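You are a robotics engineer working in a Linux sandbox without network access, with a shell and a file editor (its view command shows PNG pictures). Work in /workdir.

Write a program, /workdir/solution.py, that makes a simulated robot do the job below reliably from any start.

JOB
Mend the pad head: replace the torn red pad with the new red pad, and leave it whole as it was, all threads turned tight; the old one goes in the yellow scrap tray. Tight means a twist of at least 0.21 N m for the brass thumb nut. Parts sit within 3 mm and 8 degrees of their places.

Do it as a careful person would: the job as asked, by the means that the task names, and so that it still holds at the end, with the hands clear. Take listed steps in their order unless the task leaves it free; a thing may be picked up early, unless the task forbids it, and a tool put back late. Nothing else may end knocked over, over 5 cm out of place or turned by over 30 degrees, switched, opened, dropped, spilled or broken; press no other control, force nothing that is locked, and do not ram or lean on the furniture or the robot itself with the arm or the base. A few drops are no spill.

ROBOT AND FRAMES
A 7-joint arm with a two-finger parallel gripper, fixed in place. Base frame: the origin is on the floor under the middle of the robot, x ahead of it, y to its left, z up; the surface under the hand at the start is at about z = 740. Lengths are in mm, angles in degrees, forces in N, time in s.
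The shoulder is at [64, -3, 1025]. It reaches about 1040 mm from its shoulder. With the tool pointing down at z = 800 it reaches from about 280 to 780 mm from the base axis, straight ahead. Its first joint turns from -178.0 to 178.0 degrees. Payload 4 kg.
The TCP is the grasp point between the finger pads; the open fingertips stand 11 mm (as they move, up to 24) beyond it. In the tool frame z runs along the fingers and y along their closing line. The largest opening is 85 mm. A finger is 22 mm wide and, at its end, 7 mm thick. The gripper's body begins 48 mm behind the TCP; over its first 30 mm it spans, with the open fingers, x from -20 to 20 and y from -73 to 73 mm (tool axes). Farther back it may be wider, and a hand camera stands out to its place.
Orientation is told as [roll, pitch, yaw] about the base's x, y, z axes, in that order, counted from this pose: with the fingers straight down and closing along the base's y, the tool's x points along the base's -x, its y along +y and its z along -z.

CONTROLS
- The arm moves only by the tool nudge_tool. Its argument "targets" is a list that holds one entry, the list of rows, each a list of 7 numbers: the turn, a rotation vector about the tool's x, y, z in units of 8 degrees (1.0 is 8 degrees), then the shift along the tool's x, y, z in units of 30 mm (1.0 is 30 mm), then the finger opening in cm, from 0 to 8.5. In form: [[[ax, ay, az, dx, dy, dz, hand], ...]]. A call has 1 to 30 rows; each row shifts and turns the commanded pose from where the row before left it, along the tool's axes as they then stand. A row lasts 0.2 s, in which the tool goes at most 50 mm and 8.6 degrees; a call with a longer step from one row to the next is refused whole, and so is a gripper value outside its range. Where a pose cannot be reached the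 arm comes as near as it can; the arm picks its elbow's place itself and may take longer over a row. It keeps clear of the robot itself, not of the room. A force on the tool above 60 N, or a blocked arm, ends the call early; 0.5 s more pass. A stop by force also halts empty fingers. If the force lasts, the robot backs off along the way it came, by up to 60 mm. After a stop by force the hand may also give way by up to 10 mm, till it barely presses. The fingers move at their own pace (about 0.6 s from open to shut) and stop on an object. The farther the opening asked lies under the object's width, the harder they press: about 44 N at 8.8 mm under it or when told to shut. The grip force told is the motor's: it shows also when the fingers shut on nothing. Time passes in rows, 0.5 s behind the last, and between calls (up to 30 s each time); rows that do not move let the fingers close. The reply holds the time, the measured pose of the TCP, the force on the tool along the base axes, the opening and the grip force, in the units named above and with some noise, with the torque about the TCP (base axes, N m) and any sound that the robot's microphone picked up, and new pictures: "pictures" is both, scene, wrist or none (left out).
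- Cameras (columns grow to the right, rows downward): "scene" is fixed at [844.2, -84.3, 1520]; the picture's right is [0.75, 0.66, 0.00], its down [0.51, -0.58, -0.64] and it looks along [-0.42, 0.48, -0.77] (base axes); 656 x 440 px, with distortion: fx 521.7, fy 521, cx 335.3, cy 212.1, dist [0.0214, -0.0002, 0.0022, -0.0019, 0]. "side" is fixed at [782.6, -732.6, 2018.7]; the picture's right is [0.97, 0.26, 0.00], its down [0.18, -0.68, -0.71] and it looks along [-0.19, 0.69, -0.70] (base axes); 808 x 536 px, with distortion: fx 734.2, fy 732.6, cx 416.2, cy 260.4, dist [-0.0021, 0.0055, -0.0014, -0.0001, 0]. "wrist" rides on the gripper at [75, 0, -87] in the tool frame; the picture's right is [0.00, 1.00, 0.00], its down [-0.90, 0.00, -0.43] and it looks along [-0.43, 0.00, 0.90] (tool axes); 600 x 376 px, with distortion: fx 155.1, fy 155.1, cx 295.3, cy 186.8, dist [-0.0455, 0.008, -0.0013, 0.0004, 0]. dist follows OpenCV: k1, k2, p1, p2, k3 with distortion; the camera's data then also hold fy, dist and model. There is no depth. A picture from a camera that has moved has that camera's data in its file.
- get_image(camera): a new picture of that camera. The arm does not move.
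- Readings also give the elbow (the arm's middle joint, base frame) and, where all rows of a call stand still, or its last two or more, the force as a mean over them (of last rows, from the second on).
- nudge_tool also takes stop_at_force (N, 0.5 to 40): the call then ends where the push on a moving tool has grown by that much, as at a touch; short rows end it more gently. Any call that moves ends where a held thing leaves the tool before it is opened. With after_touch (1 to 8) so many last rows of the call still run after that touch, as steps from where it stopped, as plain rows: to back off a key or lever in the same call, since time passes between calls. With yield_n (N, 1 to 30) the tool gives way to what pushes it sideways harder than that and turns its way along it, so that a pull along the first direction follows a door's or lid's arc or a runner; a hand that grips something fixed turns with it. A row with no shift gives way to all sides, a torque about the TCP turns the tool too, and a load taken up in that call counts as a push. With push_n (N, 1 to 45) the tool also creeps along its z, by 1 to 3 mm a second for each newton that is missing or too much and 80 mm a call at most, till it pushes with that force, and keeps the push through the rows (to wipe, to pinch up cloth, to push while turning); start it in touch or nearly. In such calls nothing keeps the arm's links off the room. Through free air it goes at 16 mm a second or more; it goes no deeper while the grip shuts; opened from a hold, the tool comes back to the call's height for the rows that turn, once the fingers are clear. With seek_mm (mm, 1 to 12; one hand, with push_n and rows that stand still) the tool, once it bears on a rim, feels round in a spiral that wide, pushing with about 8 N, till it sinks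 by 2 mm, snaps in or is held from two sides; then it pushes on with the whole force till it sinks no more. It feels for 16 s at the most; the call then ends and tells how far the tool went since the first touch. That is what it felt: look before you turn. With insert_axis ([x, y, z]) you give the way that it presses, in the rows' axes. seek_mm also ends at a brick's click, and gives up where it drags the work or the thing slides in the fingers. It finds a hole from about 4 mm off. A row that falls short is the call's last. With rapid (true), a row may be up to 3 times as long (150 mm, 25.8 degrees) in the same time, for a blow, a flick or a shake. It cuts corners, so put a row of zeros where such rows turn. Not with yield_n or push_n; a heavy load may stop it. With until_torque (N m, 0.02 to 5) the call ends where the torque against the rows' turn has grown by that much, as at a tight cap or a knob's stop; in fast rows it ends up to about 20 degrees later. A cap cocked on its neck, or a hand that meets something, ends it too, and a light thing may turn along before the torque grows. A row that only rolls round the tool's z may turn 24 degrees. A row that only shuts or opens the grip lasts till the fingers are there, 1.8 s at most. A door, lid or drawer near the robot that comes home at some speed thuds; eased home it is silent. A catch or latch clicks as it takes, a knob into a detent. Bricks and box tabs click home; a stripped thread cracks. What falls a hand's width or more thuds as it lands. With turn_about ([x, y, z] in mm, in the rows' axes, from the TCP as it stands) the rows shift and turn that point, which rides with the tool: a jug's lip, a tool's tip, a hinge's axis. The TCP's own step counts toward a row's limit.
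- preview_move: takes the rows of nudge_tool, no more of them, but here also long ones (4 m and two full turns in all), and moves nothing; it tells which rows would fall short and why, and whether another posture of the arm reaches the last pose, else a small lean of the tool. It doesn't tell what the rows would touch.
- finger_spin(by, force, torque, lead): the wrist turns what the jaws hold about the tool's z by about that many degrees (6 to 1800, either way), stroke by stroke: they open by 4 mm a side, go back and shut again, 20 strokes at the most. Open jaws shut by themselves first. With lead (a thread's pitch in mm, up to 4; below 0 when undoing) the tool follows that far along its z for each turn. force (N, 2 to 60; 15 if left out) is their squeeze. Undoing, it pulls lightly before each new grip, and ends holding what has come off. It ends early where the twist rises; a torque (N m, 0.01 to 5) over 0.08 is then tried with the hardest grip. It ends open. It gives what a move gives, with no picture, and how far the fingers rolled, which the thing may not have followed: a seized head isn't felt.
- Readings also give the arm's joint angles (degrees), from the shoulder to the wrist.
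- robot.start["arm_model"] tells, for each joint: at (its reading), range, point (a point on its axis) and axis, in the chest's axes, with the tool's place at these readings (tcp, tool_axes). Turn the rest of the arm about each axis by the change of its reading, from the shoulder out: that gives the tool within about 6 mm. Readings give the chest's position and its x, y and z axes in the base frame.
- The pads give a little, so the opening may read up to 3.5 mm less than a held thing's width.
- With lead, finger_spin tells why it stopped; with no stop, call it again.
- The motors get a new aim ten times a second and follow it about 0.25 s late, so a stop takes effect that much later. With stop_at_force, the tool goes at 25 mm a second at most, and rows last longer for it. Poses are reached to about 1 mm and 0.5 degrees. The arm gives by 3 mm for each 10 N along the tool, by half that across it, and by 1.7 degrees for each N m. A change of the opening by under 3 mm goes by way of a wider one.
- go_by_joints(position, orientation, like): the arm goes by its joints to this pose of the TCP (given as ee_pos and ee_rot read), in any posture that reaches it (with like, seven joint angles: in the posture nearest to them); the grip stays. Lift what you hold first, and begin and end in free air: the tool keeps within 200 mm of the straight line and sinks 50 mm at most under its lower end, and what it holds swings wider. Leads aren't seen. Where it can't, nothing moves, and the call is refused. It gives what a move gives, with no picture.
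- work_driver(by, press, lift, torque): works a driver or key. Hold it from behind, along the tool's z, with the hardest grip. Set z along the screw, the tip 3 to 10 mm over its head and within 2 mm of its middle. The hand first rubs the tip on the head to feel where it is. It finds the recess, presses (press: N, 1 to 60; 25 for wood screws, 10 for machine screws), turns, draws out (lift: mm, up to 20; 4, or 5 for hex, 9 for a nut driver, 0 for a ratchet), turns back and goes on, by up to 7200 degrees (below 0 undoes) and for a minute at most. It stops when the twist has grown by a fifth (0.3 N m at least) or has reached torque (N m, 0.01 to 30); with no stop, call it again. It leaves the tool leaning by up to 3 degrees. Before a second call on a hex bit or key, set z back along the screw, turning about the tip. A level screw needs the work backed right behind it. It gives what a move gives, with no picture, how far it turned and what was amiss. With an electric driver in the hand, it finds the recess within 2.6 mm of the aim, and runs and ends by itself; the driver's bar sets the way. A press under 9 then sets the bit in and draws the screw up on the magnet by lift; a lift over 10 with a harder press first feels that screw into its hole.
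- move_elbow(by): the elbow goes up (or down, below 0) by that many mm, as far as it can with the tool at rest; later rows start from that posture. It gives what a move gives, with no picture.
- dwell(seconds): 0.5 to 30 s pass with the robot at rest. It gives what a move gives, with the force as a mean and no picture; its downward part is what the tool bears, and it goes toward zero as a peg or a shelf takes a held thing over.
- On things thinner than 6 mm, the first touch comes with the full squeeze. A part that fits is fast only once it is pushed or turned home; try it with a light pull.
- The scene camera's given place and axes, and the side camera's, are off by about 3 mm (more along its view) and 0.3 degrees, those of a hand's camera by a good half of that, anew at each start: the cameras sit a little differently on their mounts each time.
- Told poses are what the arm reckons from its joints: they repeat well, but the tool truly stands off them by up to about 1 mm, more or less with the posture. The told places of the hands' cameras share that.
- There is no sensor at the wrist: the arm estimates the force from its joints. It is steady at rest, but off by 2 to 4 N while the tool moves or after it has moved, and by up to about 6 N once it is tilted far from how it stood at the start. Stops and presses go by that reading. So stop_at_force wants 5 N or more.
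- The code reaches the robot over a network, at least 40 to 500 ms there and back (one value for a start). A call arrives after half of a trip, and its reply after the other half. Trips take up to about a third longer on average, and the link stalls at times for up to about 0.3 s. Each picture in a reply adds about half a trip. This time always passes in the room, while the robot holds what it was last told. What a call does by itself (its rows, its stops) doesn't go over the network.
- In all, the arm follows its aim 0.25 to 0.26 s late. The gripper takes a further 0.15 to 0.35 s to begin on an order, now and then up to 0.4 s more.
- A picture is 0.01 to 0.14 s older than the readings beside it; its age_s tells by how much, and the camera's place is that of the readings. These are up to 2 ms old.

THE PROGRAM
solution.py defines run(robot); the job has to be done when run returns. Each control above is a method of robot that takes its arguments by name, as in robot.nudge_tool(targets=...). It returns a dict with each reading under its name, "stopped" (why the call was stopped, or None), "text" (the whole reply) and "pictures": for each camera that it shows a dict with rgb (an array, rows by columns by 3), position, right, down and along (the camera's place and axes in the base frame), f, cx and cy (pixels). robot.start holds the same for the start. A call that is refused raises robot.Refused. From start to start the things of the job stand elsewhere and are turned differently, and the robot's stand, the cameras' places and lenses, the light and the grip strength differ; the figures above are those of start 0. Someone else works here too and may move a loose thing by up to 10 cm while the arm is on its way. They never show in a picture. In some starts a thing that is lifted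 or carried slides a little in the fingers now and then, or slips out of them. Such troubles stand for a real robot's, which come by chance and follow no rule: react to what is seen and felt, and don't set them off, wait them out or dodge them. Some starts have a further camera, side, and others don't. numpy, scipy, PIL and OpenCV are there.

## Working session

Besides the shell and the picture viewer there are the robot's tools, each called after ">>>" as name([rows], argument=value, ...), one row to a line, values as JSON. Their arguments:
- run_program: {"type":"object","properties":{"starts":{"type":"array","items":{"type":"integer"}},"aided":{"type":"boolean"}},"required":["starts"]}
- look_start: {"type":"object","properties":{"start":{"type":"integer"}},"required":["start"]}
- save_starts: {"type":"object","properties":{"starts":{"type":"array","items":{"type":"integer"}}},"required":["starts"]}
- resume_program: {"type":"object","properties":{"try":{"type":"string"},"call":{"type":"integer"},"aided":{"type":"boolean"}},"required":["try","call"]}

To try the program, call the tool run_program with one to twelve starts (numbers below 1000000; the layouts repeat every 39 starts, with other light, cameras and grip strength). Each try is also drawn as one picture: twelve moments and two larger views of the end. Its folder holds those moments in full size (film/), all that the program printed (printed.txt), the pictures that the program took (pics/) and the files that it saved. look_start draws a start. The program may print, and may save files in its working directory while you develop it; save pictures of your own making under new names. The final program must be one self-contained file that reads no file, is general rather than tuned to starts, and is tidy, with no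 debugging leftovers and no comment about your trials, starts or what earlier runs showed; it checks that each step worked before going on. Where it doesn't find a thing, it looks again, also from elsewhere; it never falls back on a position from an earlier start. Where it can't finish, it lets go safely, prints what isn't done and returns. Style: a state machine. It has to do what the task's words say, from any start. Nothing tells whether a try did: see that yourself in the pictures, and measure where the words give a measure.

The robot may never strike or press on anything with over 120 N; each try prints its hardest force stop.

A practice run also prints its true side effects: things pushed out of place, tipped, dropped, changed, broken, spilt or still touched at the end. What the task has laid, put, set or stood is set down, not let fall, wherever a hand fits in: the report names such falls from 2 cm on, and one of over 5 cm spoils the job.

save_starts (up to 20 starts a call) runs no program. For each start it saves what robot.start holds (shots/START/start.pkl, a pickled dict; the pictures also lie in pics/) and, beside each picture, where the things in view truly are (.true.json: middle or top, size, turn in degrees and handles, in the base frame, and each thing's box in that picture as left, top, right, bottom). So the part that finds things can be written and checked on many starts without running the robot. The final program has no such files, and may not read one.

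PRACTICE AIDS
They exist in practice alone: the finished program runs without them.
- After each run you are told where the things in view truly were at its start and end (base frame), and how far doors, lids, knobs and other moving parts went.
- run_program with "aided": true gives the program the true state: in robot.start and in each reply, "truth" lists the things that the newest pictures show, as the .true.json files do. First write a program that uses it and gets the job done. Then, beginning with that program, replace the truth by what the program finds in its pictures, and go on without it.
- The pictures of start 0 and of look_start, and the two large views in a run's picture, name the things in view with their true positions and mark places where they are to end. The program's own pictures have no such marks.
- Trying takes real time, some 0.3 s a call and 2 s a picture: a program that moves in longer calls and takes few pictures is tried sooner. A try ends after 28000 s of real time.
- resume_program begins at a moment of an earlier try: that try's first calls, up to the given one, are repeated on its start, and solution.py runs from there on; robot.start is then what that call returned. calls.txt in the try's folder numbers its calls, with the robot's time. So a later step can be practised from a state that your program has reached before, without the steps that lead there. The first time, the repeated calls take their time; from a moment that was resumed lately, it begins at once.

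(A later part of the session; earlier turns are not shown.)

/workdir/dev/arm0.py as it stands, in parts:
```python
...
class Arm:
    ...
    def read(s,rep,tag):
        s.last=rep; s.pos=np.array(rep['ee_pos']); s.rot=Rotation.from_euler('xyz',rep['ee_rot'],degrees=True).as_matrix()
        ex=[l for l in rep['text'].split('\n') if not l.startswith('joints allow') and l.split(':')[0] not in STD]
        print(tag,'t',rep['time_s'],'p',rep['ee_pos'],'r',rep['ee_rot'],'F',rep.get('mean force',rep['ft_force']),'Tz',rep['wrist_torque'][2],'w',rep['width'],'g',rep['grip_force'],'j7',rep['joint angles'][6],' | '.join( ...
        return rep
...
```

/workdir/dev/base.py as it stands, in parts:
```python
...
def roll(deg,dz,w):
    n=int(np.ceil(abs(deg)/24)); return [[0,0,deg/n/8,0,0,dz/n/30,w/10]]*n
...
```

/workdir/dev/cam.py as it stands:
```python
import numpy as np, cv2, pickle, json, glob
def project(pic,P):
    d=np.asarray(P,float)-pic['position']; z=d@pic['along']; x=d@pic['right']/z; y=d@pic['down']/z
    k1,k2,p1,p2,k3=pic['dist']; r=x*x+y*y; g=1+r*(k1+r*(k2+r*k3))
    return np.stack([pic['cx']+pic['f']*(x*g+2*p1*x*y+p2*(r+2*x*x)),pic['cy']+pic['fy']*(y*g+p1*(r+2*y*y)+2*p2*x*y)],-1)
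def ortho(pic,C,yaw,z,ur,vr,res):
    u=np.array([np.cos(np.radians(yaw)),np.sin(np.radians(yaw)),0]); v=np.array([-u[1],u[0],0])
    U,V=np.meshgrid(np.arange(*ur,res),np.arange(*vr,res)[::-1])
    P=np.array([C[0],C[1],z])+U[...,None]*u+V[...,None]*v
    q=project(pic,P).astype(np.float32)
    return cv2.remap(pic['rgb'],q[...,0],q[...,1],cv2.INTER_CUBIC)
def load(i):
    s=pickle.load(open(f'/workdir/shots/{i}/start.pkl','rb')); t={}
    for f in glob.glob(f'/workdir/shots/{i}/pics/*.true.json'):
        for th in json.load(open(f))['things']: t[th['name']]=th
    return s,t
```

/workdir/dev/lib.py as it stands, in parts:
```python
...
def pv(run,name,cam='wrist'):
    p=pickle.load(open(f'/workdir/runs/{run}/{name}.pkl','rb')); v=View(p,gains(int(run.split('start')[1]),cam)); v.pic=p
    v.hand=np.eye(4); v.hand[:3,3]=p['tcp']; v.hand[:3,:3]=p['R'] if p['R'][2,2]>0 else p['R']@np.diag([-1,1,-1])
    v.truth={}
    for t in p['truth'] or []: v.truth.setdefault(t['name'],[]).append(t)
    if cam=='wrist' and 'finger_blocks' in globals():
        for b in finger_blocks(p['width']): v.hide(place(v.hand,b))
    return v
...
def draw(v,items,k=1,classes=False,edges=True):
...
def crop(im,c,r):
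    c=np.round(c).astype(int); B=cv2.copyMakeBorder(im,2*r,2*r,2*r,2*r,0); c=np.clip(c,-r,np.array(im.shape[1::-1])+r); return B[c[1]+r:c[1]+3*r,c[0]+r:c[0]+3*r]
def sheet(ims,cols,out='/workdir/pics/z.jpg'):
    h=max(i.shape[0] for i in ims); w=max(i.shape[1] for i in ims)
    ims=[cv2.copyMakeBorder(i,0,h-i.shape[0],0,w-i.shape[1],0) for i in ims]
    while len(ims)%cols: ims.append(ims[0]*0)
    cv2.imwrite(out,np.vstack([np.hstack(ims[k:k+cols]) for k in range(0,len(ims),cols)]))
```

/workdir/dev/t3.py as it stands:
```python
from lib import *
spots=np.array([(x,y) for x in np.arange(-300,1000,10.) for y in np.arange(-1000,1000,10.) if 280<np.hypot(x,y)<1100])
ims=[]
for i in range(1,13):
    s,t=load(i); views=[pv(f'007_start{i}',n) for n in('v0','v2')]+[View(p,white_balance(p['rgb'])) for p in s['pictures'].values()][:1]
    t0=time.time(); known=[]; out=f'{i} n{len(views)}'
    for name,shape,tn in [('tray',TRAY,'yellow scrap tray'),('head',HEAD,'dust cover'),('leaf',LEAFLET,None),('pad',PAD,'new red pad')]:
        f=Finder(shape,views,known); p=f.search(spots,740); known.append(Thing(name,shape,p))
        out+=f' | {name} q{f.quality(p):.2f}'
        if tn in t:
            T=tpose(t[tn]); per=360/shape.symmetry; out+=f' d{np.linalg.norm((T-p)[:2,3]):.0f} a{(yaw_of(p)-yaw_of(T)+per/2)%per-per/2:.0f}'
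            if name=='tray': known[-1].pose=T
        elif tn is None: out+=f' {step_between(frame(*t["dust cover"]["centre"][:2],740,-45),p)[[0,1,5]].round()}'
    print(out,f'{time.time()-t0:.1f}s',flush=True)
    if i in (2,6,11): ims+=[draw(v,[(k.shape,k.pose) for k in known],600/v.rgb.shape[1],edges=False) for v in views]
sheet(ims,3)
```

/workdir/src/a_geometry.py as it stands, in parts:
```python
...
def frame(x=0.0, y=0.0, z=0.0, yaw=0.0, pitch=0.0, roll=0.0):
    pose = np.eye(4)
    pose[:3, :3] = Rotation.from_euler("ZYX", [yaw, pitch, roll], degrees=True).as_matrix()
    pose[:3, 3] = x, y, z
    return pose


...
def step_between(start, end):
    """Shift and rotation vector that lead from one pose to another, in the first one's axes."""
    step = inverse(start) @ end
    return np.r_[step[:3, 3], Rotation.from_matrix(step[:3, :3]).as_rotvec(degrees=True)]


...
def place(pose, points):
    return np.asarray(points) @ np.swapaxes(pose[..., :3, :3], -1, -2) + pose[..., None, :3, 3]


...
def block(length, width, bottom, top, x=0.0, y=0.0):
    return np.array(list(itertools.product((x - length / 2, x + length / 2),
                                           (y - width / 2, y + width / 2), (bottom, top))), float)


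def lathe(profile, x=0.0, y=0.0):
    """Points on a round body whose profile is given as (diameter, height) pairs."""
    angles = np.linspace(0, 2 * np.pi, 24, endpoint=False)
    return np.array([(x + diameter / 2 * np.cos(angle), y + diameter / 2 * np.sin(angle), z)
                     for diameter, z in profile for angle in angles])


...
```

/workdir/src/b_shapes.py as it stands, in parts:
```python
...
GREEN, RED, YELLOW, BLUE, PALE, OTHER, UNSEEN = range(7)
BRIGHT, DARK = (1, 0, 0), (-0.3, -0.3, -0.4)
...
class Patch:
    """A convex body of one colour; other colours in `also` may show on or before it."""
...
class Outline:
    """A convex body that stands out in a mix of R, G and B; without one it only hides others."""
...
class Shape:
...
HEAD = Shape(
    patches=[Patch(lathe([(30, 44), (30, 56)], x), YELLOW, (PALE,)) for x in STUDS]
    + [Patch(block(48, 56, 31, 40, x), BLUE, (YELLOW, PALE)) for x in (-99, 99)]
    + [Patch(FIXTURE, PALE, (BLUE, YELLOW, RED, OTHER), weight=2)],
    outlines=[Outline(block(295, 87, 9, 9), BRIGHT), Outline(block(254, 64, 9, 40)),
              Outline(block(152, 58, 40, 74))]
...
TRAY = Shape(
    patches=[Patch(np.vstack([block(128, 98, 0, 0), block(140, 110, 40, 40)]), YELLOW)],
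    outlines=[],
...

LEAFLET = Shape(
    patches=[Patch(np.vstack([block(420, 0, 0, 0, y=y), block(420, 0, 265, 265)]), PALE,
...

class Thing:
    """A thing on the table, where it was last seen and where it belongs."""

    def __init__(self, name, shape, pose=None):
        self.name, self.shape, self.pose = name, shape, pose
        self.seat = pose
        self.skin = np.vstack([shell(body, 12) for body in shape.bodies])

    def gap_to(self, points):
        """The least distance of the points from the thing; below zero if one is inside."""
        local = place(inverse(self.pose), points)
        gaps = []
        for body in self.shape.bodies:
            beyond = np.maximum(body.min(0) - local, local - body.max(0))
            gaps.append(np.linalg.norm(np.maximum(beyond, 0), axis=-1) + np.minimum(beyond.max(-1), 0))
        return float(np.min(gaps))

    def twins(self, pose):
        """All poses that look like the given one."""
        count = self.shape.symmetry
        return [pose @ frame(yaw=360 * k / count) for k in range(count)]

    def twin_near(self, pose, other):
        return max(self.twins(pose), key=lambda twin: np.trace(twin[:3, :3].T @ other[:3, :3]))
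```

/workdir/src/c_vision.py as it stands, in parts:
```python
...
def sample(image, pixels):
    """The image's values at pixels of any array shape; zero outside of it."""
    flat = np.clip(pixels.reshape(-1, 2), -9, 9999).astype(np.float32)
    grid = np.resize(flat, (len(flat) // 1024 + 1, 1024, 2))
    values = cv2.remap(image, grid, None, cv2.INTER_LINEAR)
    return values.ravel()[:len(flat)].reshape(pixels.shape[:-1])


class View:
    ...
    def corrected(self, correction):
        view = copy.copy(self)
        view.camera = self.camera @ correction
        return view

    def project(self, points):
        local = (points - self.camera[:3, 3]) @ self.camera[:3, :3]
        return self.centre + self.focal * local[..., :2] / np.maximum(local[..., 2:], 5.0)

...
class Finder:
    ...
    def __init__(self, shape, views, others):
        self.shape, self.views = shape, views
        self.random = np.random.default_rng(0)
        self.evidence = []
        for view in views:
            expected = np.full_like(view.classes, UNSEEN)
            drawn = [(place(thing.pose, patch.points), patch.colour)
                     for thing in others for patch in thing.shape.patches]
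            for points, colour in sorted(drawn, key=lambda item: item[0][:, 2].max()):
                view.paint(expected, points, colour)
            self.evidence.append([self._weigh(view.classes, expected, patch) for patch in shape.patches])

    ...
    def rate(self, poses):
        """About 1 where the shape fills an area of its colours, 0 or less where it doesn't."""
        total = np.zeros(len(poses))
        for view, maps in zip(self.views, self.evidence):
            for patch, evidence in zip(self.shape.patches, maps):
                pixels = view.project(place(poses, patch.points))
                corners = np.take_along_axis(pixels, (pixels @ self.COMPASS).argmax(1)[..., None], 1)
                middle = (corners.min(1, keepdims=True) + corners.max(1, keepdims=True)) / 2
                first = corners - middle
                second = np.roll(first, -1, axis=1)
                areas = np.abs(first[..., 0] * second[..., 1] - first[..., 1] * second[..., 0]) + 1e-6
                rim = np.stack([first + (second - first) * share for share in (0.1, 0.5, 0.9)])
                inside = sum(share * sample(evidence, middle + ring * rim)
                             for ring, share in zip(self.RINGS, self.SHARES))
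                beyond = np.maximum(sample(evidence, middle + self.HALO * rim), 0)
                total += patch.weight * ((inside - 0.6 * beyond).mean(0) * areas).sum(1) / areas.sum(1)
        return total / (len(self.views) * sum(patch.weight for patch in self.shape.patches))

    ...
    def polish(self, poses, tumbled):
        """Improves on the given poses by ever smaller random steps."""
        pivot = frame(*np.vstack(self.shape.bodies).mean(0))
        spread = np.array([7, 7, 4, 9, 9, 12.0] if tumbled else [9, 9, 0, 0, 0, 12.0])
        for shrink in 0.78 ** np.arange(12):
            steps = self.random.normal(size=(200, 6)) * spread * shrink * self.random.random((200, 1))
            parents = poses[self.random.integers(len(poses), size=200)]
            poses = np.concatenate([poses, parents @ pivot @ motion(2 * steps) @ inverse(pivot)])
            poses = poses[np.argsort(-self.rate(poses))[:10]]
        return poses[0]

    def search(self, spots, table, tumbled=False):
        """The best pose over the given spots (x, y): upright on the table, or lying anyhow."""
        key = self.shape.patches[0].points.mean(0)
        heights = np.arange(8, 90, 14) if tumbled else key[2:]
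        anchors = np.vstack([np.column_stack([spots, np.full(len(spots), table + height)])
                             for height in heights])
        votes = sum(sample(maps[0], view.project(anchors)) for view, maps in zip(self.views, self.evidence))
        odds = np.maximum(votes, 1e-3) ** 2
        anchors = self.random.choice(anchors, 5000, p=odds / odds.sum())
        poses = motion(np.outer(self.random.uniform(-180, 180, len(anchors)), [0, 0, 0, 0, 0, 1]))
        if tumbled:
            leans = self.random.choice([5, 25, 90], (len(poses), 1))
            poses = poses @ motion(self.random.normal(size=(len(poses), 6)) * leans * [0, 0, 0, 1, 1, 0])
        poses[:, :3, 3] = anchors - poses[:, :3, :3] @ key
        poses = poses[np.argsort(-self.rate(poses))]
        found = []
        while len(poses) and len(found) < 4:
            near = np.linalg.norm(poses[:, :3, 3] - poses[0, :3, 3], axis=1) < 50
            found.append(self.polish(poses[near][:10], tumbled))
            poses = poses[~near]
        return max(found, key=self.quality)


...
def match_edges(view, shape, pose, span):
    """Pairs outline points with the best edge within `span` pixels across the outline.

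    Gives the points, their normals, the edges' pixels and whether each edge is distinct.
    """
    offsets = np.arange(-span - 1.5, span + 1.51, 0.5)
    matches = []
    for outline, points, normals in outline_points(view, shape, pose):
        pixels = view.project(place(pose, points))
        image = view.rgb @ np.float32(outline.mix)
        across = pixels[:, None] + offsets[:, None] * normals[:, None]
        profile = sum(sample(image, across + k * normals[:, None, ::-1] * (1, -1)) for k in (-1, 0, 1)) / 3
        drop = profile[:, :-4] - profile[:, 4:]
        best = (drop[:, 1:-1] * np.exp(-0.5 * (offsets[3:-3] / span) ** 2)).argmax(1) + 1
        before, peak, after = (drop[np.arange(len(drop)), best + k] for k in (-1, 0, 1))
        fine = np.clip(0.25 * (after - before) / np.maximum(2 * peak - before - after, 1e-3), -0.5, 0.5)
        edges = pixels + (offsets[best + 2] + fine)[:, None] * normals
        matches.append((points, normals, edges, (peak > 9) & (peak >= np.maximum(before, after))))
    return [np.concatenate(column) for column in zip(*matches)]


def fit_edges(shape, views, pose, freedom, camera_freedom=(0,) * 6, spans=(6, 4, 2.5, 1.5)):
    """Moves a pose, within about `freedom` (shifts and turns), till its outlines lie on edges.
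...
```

View /workdir/pics/z.jpg

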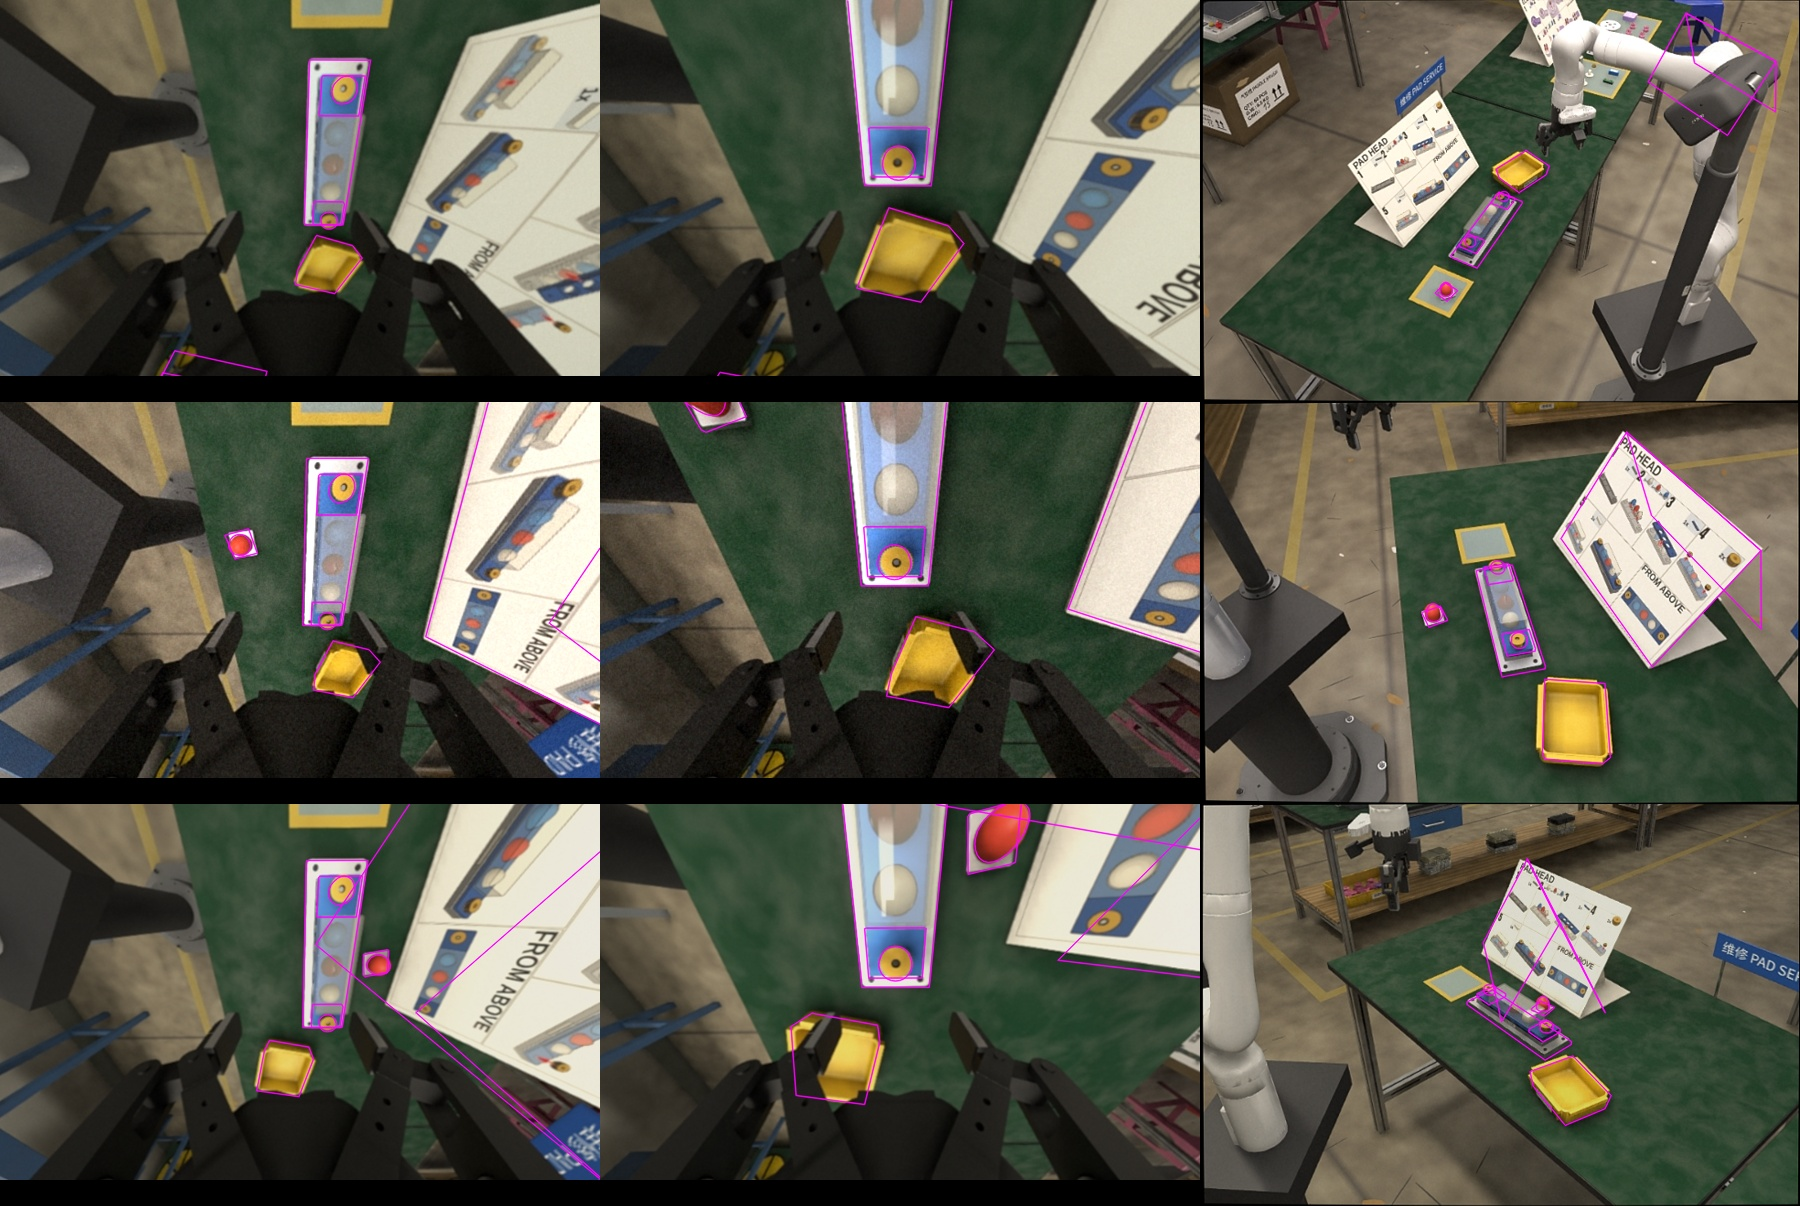

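```bash
cd /workdir && python3 - <<'EOF'
p='/workdir/src/b_shapes.py'; s=open(p).read()
a=s.index("LEAFLET = Shape("); b=s.index("class Thing")
s=s[:a]+'''SHEET = place(frame(roll=63), block(420, 297, 0, 0, y=148.5))
LEAFLET = Shape(
    patches=[Patch(SHEET, PALE, (BLUE, YELLOW, RED), 3),
             Patch(block(420, 30, 0, 0, y=-15), GREEN, (BLUE, YELLOW, RED))],
    outlines=[Outline(SHEET, BRIGHT)],
    bodies=[block(424, 150 - z / 2, z, z + 15, y=72 + z / 4) for z in range(0, 265, 15)], symmetry=1)


'''+s[b:]
s=s.replace("np.vstack([block(128, 98, 0, 0), block(140, 110, 40, 40)])","np.vstack([block(128, 98, 0, 0), block(152, 92, 38, 38), block(122, 122, 38, 38)])")
open(p,'w').write(s)
p='/workdir/src/c_vision.py'; s=open(p).read()
a=s.index("        total = np.zeros(len(poses))"); b=s.index("        return total / (len(self.views)")
s=s[:a]+'''        total = np.zeros(len(poses))
        for view, maps in zip(self.views, self.evidence):
            for patch, evidence in zip(self.shape.patches, maps):
                points = place(poses, patch.points)
                extremes = (view.project(points) @ self.COMPASS).argmax(1)
                middle = points.mean(1, keepdims=True)
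                first = np.take_along_axis(points, extremes[..., None], 1) - middle
                second = np.roll(first, -1, axis=1)
                areas = np.linalg.norm(np.cross(first, second), axis=-1) + 1e-6
                rim = np.stack([first + (second - first) * share for share in (0.12, 0.5, 0.88)])
                inside = sum(share * sample(evidence, view.project(middle + ring * rim))
                             for ring, share in zip(self.RINGS, self.SHARES))
                beyond = np.maximum(sample(evidence, view.project(middle + self.HALO * rim)), 0)
                total += patch.weight * ((inside - 0.6 * beyond).mean(0) * areas).sum(1) / areas.sum(1)
'''+s[b:]
open(p,'w').write(s)
EOF
cd dev && sed -i "s/<1100/<1050/; s/for p in s\['pictures'\].values()\]\[:1\]/for p in list(s['pictures'].values())[:2]]/; s/for v in views\]$/for v in views[:3]]/" t3.py && python3 t3.py
```

```text
1 n4 | tray q0.97 d2 a2 | head q0.49 d1 a0 | leaf q0.87 [ 67. 206.  10.] | pad q0.51 d6 a-2 7.1s
2 n4 | tray q1.08 d4 a-1 | head q0.43 d4 a-0 | leaf q0.86 [ 42. 167.  -4.] | pad q0.28 d11 a-37 6.9s
3 n4 | tray q1.06 d3 a0 | head q0.59 d3 a-0 | leaf q0.84 [ 29. 173.  10.] | pad q0.58 d4 a-0 6.8s
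4 n4 | tray q0.91 d2 a1 | head q0.51 d2 a-0 | leaf q0.75 [-129.  180.  -14.] | pad q0.47 d3 a-45 7.5s
5 n4 | tray q0.99 d2 a1 | head q0.40 d3 a-0 | leaf q0.75 [-20. 103.   5.] | pad q0.35 d2 a3 7.9s
6 n4 | tray q1.10 d4 a3 | head q0.50 d2 a0 | leaf q1.10 [-12. 200.  10.] | pad q0.53 d2 a5 7.4s
7 n4 | tray q1.04 d2 a-1 | head q0.55 d1 a0 | leaf q0.94 [-111.  194.   -8.] | pad q0.58 d2 a2 6.7s
8 n4 | tray q1.01 d1 a1 | head q0.58 d2 a0 | leaf q0.85 [-10. 147. -18.] | pad q0.55 d0 a-2 7.4s
9 n4 | tray q1.00 d3 a1 | head q0.54 d1 a-1 | leaf q0.88 [ 59. 242.   4.] | pad q0.50 d1 a-3 6.8s
10 n4 | tray q0.92 d2 a0 | head q0.56 d1 a-1 | leaf q0.89 [ -4. 117.  -3.] | pad q0.47 d2 a-11 7.8s
11 n4 | tray q1.01 d7 a2 | head q0.50 d2 a0 | leaf q0.65 [-105.  132.   -2.] | pad q0.49 d3 a1 6.7s
12 n4 | tray q1.18 d3 a1 | head q0.56 d3 a-0 | leaf q0.49 [-408.  242.  -75.] | pad q0.45 d3 a-11 7.8s
```

View /workdir/pics/z.jpg

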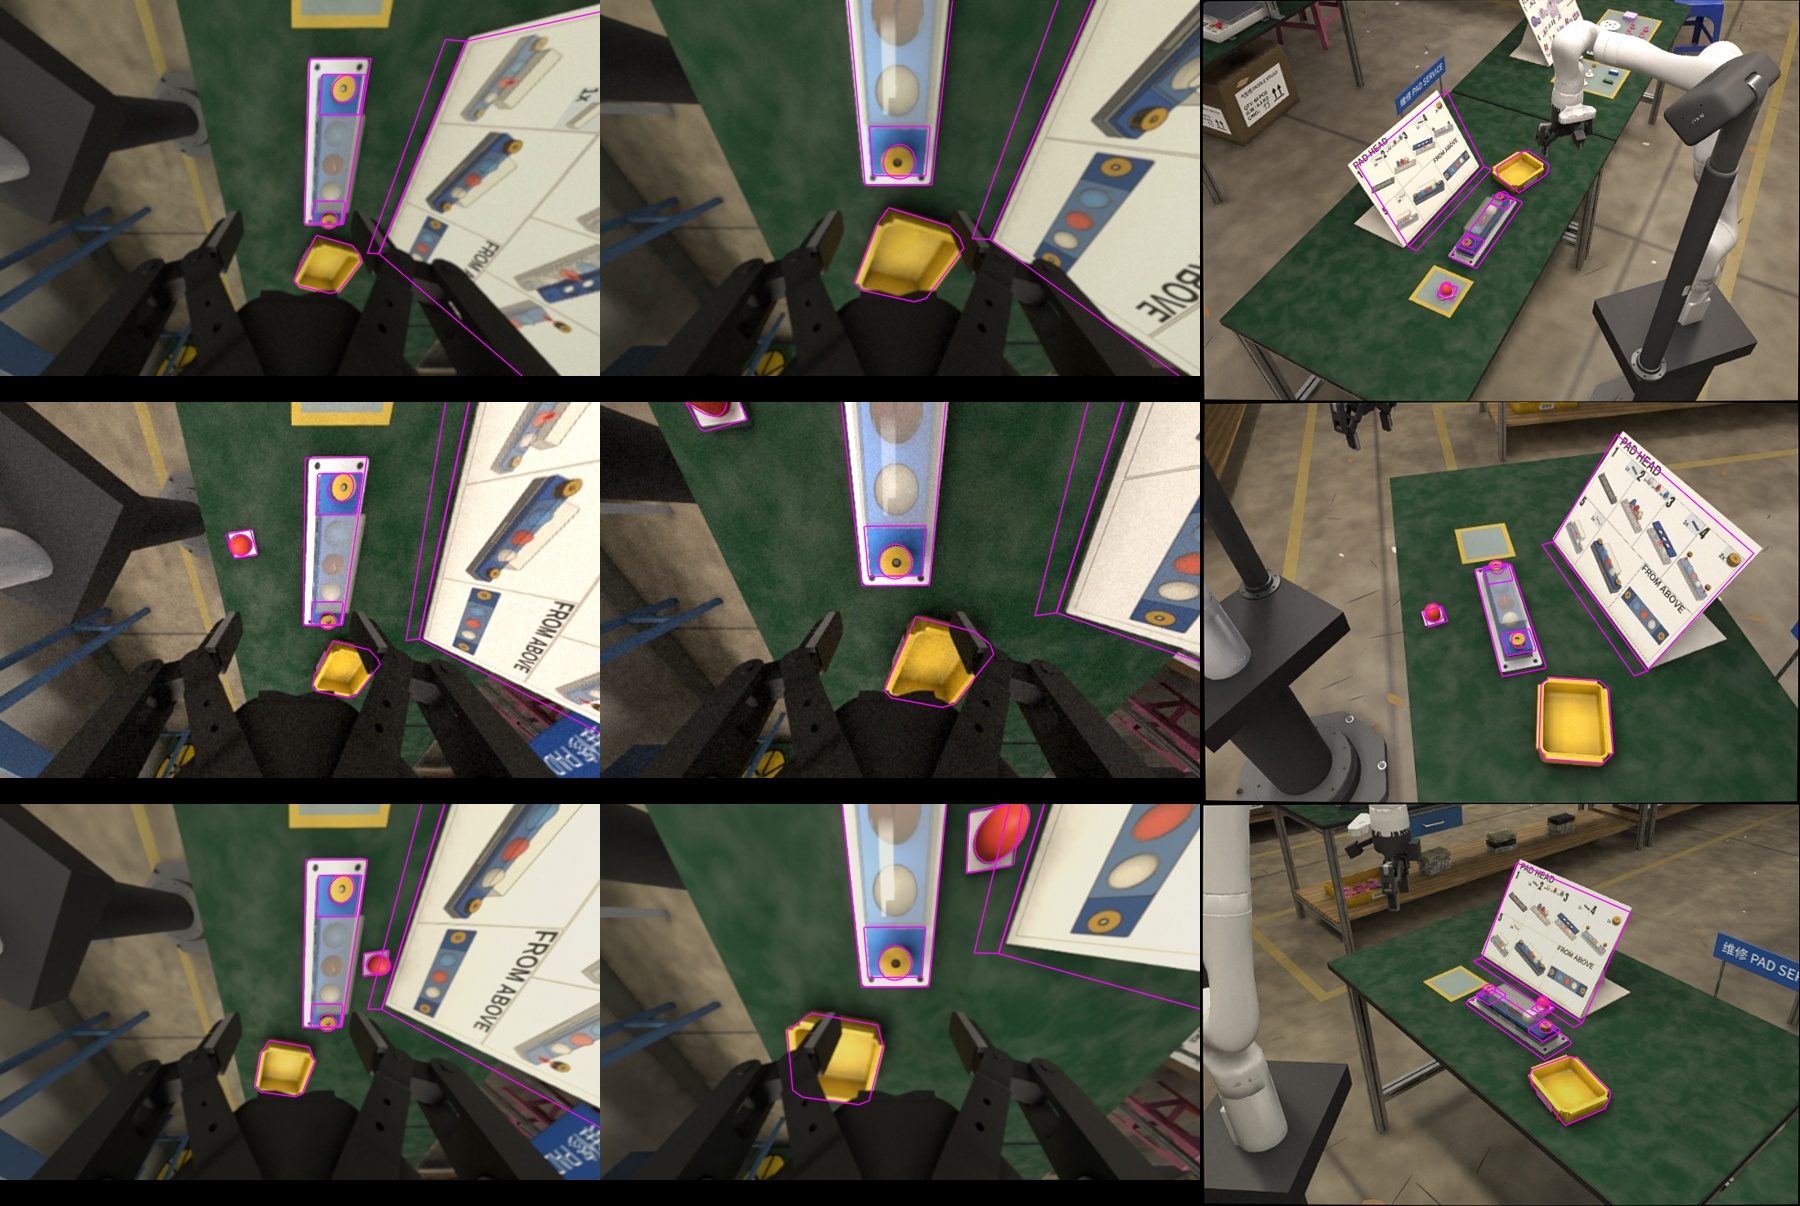

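```bash
cd /workdir && cat >> src/b_shapes.py <<'EOF'


def finger_reach(opening):
    """How far the fingertips stand beyond the TCP."""
    return float(np.interp(opening, [0, 30, 42, 56, 70, 85], [24, 23.4, 22.3, 19.8, 16.2, 11]))


def finger_blocks(opening):
    tip = -finger_reach(opening)
    return [block(length, outer - inner, tip + bottom, tip + top, y=side * (opening + inner + outer) / 2)
            for side in (-1, 1)
            for length, inner, outer, bottom, top in ((22, 0, 7.5, 0, 20), (22, 0, 14, 20, 38),
                                                      (28, 8, 33, 40, 62))]


def hand_blocks(opening):
    """Boxes round the fingers, the gripper's body, the wrist and the cameras on them."""
    return finger_blocks(opening) + [
        block(40, 146, 48, 80), block(76, 100, 80, 150), block(92, 92, 150, 330),
        block(36, 40, 70, 115, x=-76), block(42, 44, 65, 115, x=51), block(40, 92, 145, 185, x=-58)]
EOF
python3 - <<'EOF'
p='/workdir/src/c_vision.py'; s=open(p).read()
s=s.replace('''        spread = np.array([7, 7, 4, 9, 9, 12.0] if tumbled else [9, 9, 0, 0, 0, 12.0])
''','''        shift = 5 + self.size / 15
        spread = np.array([shift, shift, 4, 9, 9, 12] if tumbled else [shift, shift, 0, 0, 0, 12])
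''').replace('''        self.random = np.random.default_rng(0)
''','''        self.size = np.ptp(np.vstack(shape.bodies)[:, 0])
        self.random = np.random.default_rng(0)
''').replace("axis=1) < 50\n","axis=1) < 30 + self.size / 8\n")
open(p,'w').write(s)
EOF
cat > dev/t4.py <<'EOF'
from lib import *
ims=[]; cal={}
for i in range(1,13):
    s,t=load(i); views=[pv(f'007_start{i}',n) for n in('v1','v2','v3','v4')]
    T=frame(*t['dust cover']['centre'][:2],740,-45); t0=time.time()
    p,sup,c=fit_edges(HEAD,views,T@frame(3,-3,0,1),(8,8,3,0,0,3),(2,2,3,.2,.2,.2),spans=(8,5,3,2,1.5))
    one=[step_between(p,fit_edges(HEAD,[v.corrected(c)],p,(3,3,0,0,0,1),spans=(2,1.5))[0])[[0,1,5]] for v in views+[pv(f'007_start{i}','v0')]]
    print(i,step_between(T,p)[[0,1,2,5]],f'{sup:.2f}',step_between(np.eye(4),c),*one,f'{time.time()-t0:.1f}'); cal[i]=(p,c)
    if i in(2,12): ims+=[draw(v.corrected(c),[(HEAD,p)],3)[:750,680:1120] for v in views]
pickle.dump(cal,open('cal.pkl','wb')); sheet(ims,4)
EOF
cd dev && python3 t4.py
```

```text
1 [ 0.11 -0.41 -0.12  0.02] 0.59 [ 0.    0.84  0.77  0.32 -0.04 -0.02] [ 0.09  0.   -0.05] [-0.72 -0.32  0.1 ] [-0.3  -0.08  0.09] [0.83 0.1  0.07] [-1.54  0.97 -0.19] 0.3
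2 [ 0.64 -0.35 -0.69 -0.  ] 0.48 [-1.45 -0.91 -1.72  0.21  0.09  0.02] [ 0.05 -0.08 -0.05] [-0.29 -0.02 -0.02] [-0.2   0.13 -0.01] [ 0.68 -0.25 -0.06] [-0.8   0.9  -0.08] 0.3
3 [-0.65 -0.08 -0.63  0.02] 0.53 [ 1.18  0.46 -0.21  0.17  0.1   0.06] [0.08 0.37 0.16] [-0.5  -0.02 -0.  ] [-0.01 -0.02  0.01] [ 0.33 -0.16 -0.06] [-1.42  0.57 -0.09] 0.3
4 [0.03 0.67 0.74 0.05] 0.54 [-0.25 -0.81 -0.14  0.24 -0.01 -0.09] [ 0.2  -0.09 -0.04] [-0.83 -0.16  0.13] [-0.08 -0.06  0.01] [1.   0.35 0.11] [-1.64  1.02 -0.07] 0.3
5 [ 0.18 -0.08 -3.65  0.01] 0.59 [ 2.41 -0.33 -4.41  0.3  -0.03 -0.11] [ 0.14 -0.03 -0.06] [-1.16 -0.26  0.08] [-0.14 -0.11  0.01] [ 0.73 -0.23 -0.1 ] [-2.41  1.04 -0.16] 0.3
6 [-0.36  0.3  -1.81  0.01] 0.60 [ 0.05  0.46 -1.56  0.29 -0.08 -0.11] [ 0.06 -0.07 -0.05] [-1.18 -0.17  0.04] [-0.31  0.07 -0.04] [1.23 0.02 0.01] [-2.13  0.85 -0.06] 0.3
7 [ 0.24 -0.75  0.77  0.03] 0.45 [ 0.9  -0.43  0.32  0.15 -0.01  0.03] [0.2  0.2  0.05] [-0.92 -0.27  0.06] [-0.34 -0.53  0.23] [0.42 0.06 0.07] [-1.1   0.64 -0.04] 0.3
8 [-0.05 -0.39 -2.08  0.01] 0.56 [-0.17 -0.52 -2.9   0.24  0.02 -0.01] [0.28 0.25 0.07] [-1.11  0.05 -0.01] [-0.15  0.09 -0.  ] [1.11 0.02 0.04] [-1.75  1.2  -0.06] 0.3
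9 [-0.83 -1.05 -2.18  0.1 ] 0.60 [-0.41  0.24 -2.19  0.34  0.05 -0.07] [ 0.18 -0.24 -0.19] [-0.93 -0.01 -0.07] [-0.25  0.23 -0.03] [ 1.23 -0.66 -0.26] [-1.02  1.47 -0.15] 0.3
10 [ 0.19 -0.98 -1.59 -0.1 ] 0.63 [ 1.63  2.06  0.43  0.45 -0.   -0.06] [ 0.25 -0.28 -0.08] [-0.78  0.15 -0.04] [-0.1  -0.03 -0.  ] [0.73 0.25 0.12] [-1.88  1.47 -0.06] 0.3
11 [-0.71  0.62 -1.72  0.08] 0.52 [ 1.52  1.4  -0.44  0.21 -0.17  0.03] [0.25 0.06 0.01] [-0.75  0.46 -0.19] [-0.19 -0.31  0.11] [0.7  0.13 0.02] [-1.27  0.43 -0.02] 0.2
12 [ 1.79  1.15 -3.55 -0.1 ] 0.58 [ 0.94  0.81 -3.08  0.35  0.04 -0.03] [-0.   -0.12 -0.06] [-0.52 -0.1  -0.04] [ 0.03 -0.31  0.13] [0.6  0.03 0.02] [-1.68  0.78 -0.09] 0.2
```

View /workdir/pics/z.jpg

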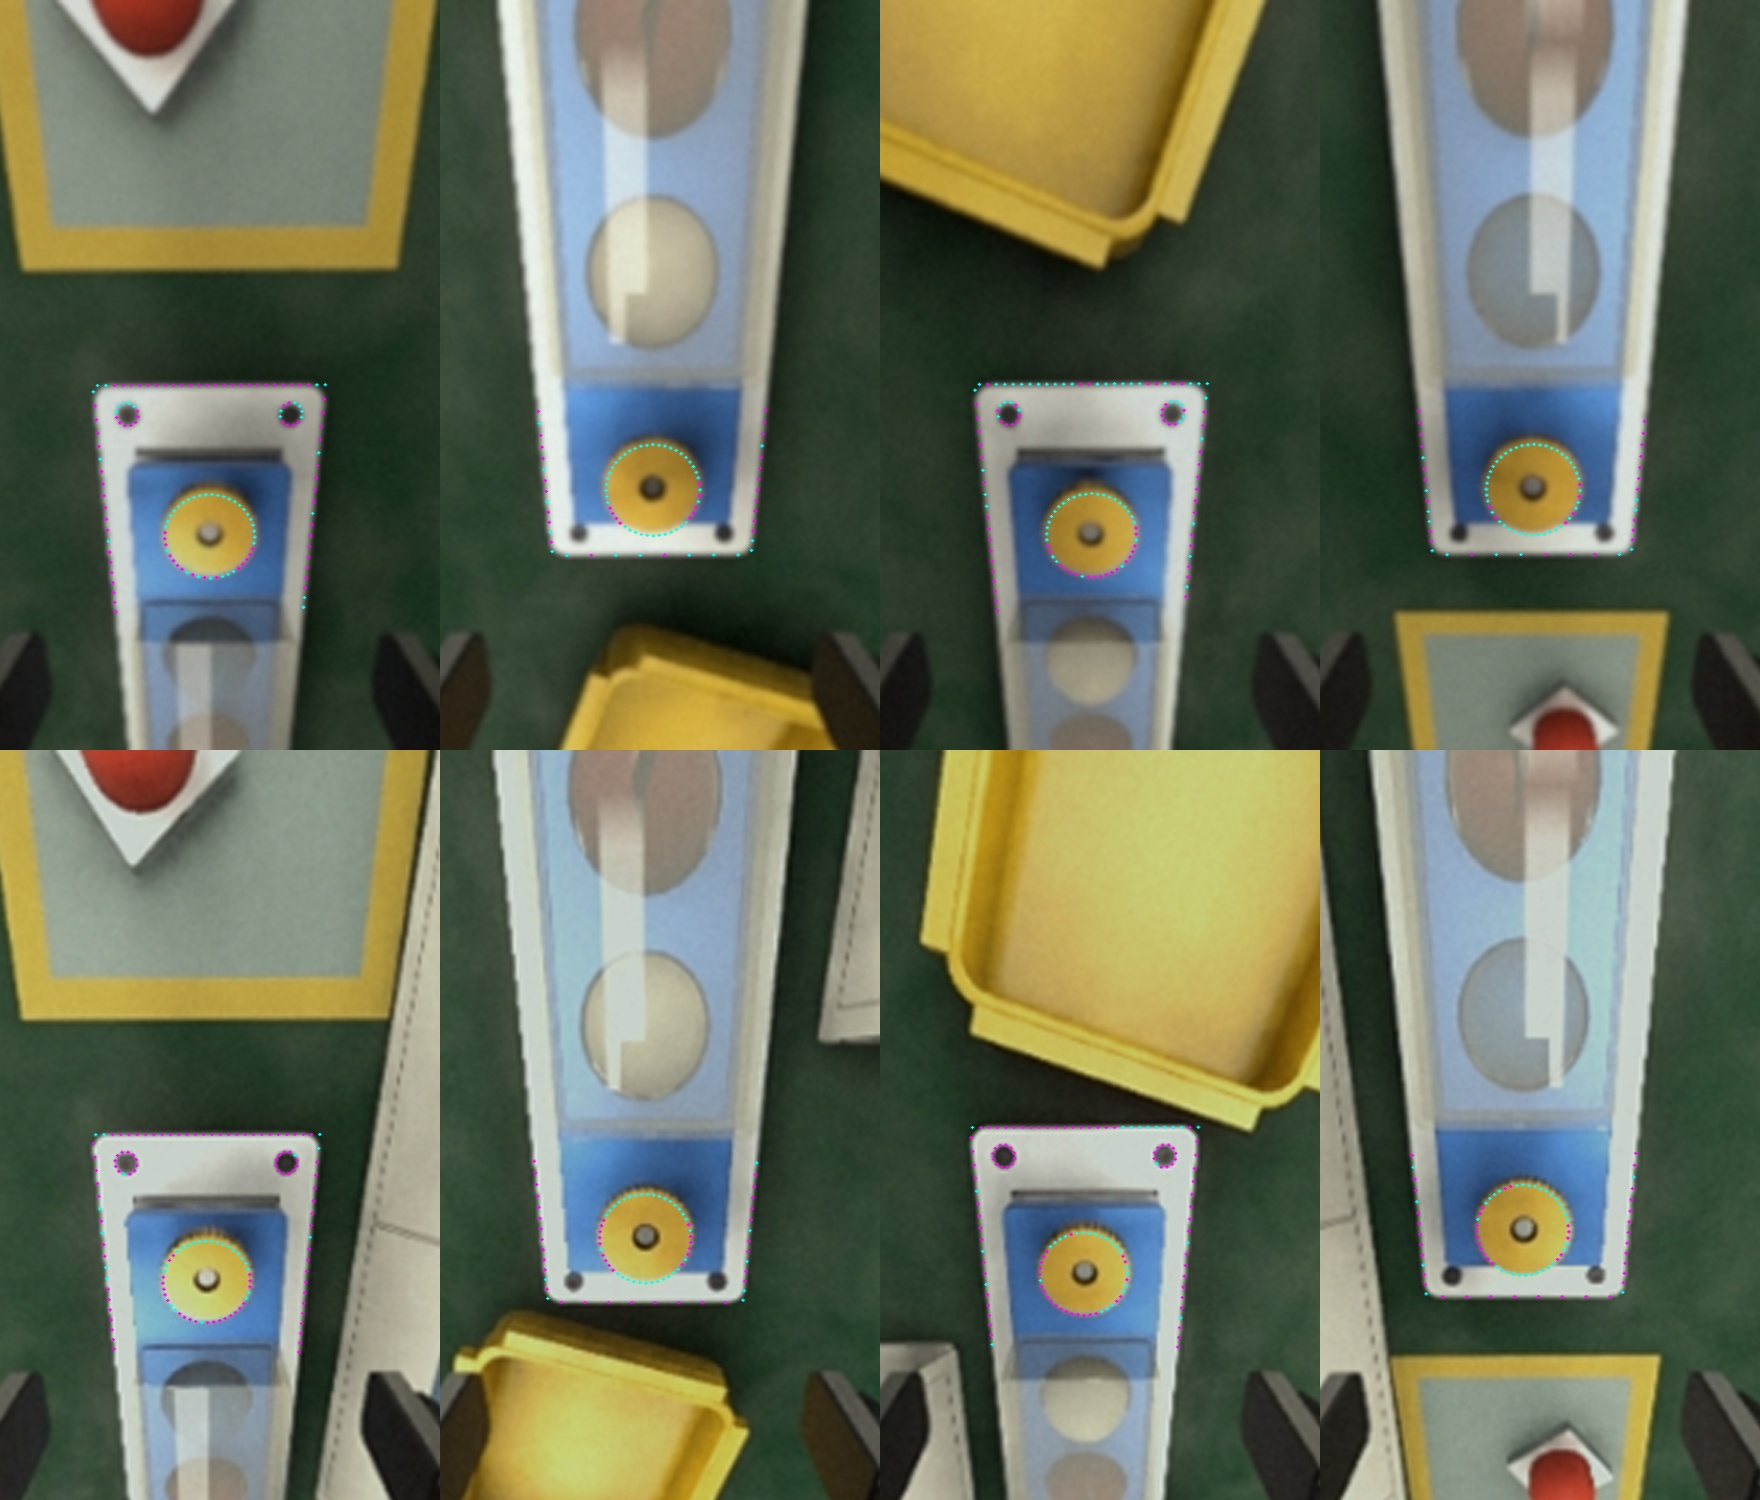

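```bash
cd /workdir && python3 - <<'EOF'
p='/workdir/src/c_vision.py'; s=open(p).read()
s=s.replace('''        best = (drop[:, 1:-1] * np.exp(-0.5 * (offsets[3:-3] / span) ** 2)).argmax(1) + 1
''','''        crest = drop[:, 1:-1] >= np.maximum(drop[:, :-2], drop[:, 2:])
        best = (crest * drop[:, 1:-1] * np.exp(-0.5 * (offsets[3:-3] / span) ** 2)).argmax(1) + 1
''')
open(p,'w').write(s)
EOF
cat > dev/t5.py <<'EOF'
from lib import *
cal=pickle.load(open('cal.pkl','rb')); ims=[]
for i,n,x in [(1,'c1',-105),(3,'c1',-105),(9,'c1',-105),(1,'c0',-105),(12,'v3',105),(9,'v1',-105),(9,'v2',105),(9,'p02',-105)]:
    p,c=cal[i]; v=pv(f'007_start{i}',n).corrected(c); im=draw(v,[],7)
    for d,z in((30,56),(30,48),(16,40)):
        for q in (v.project(place(p,lathe([(d,z)],x)))+.5)*7-.5: cv2.circle(im,tuple(np.round(q).astype(int).tolist()),1,(255,0,255) if z==56 else (0,0,255),-1)
    ims.append(crop(im,v.project(place(p,[[x,0,50]]))[0]*7,220))
for r,n in [('006_start0','d0'),('006_start0','d2'),('006_start0','d4'),('008_start0','n2')]:
    v=pv(r,n); ims.append(crop(draw(v,[],7),np.array([295,212])*7,220))
sheet(ims,4)
EOF
cd dev && python3 t5.py
```

```text
(no output)
```

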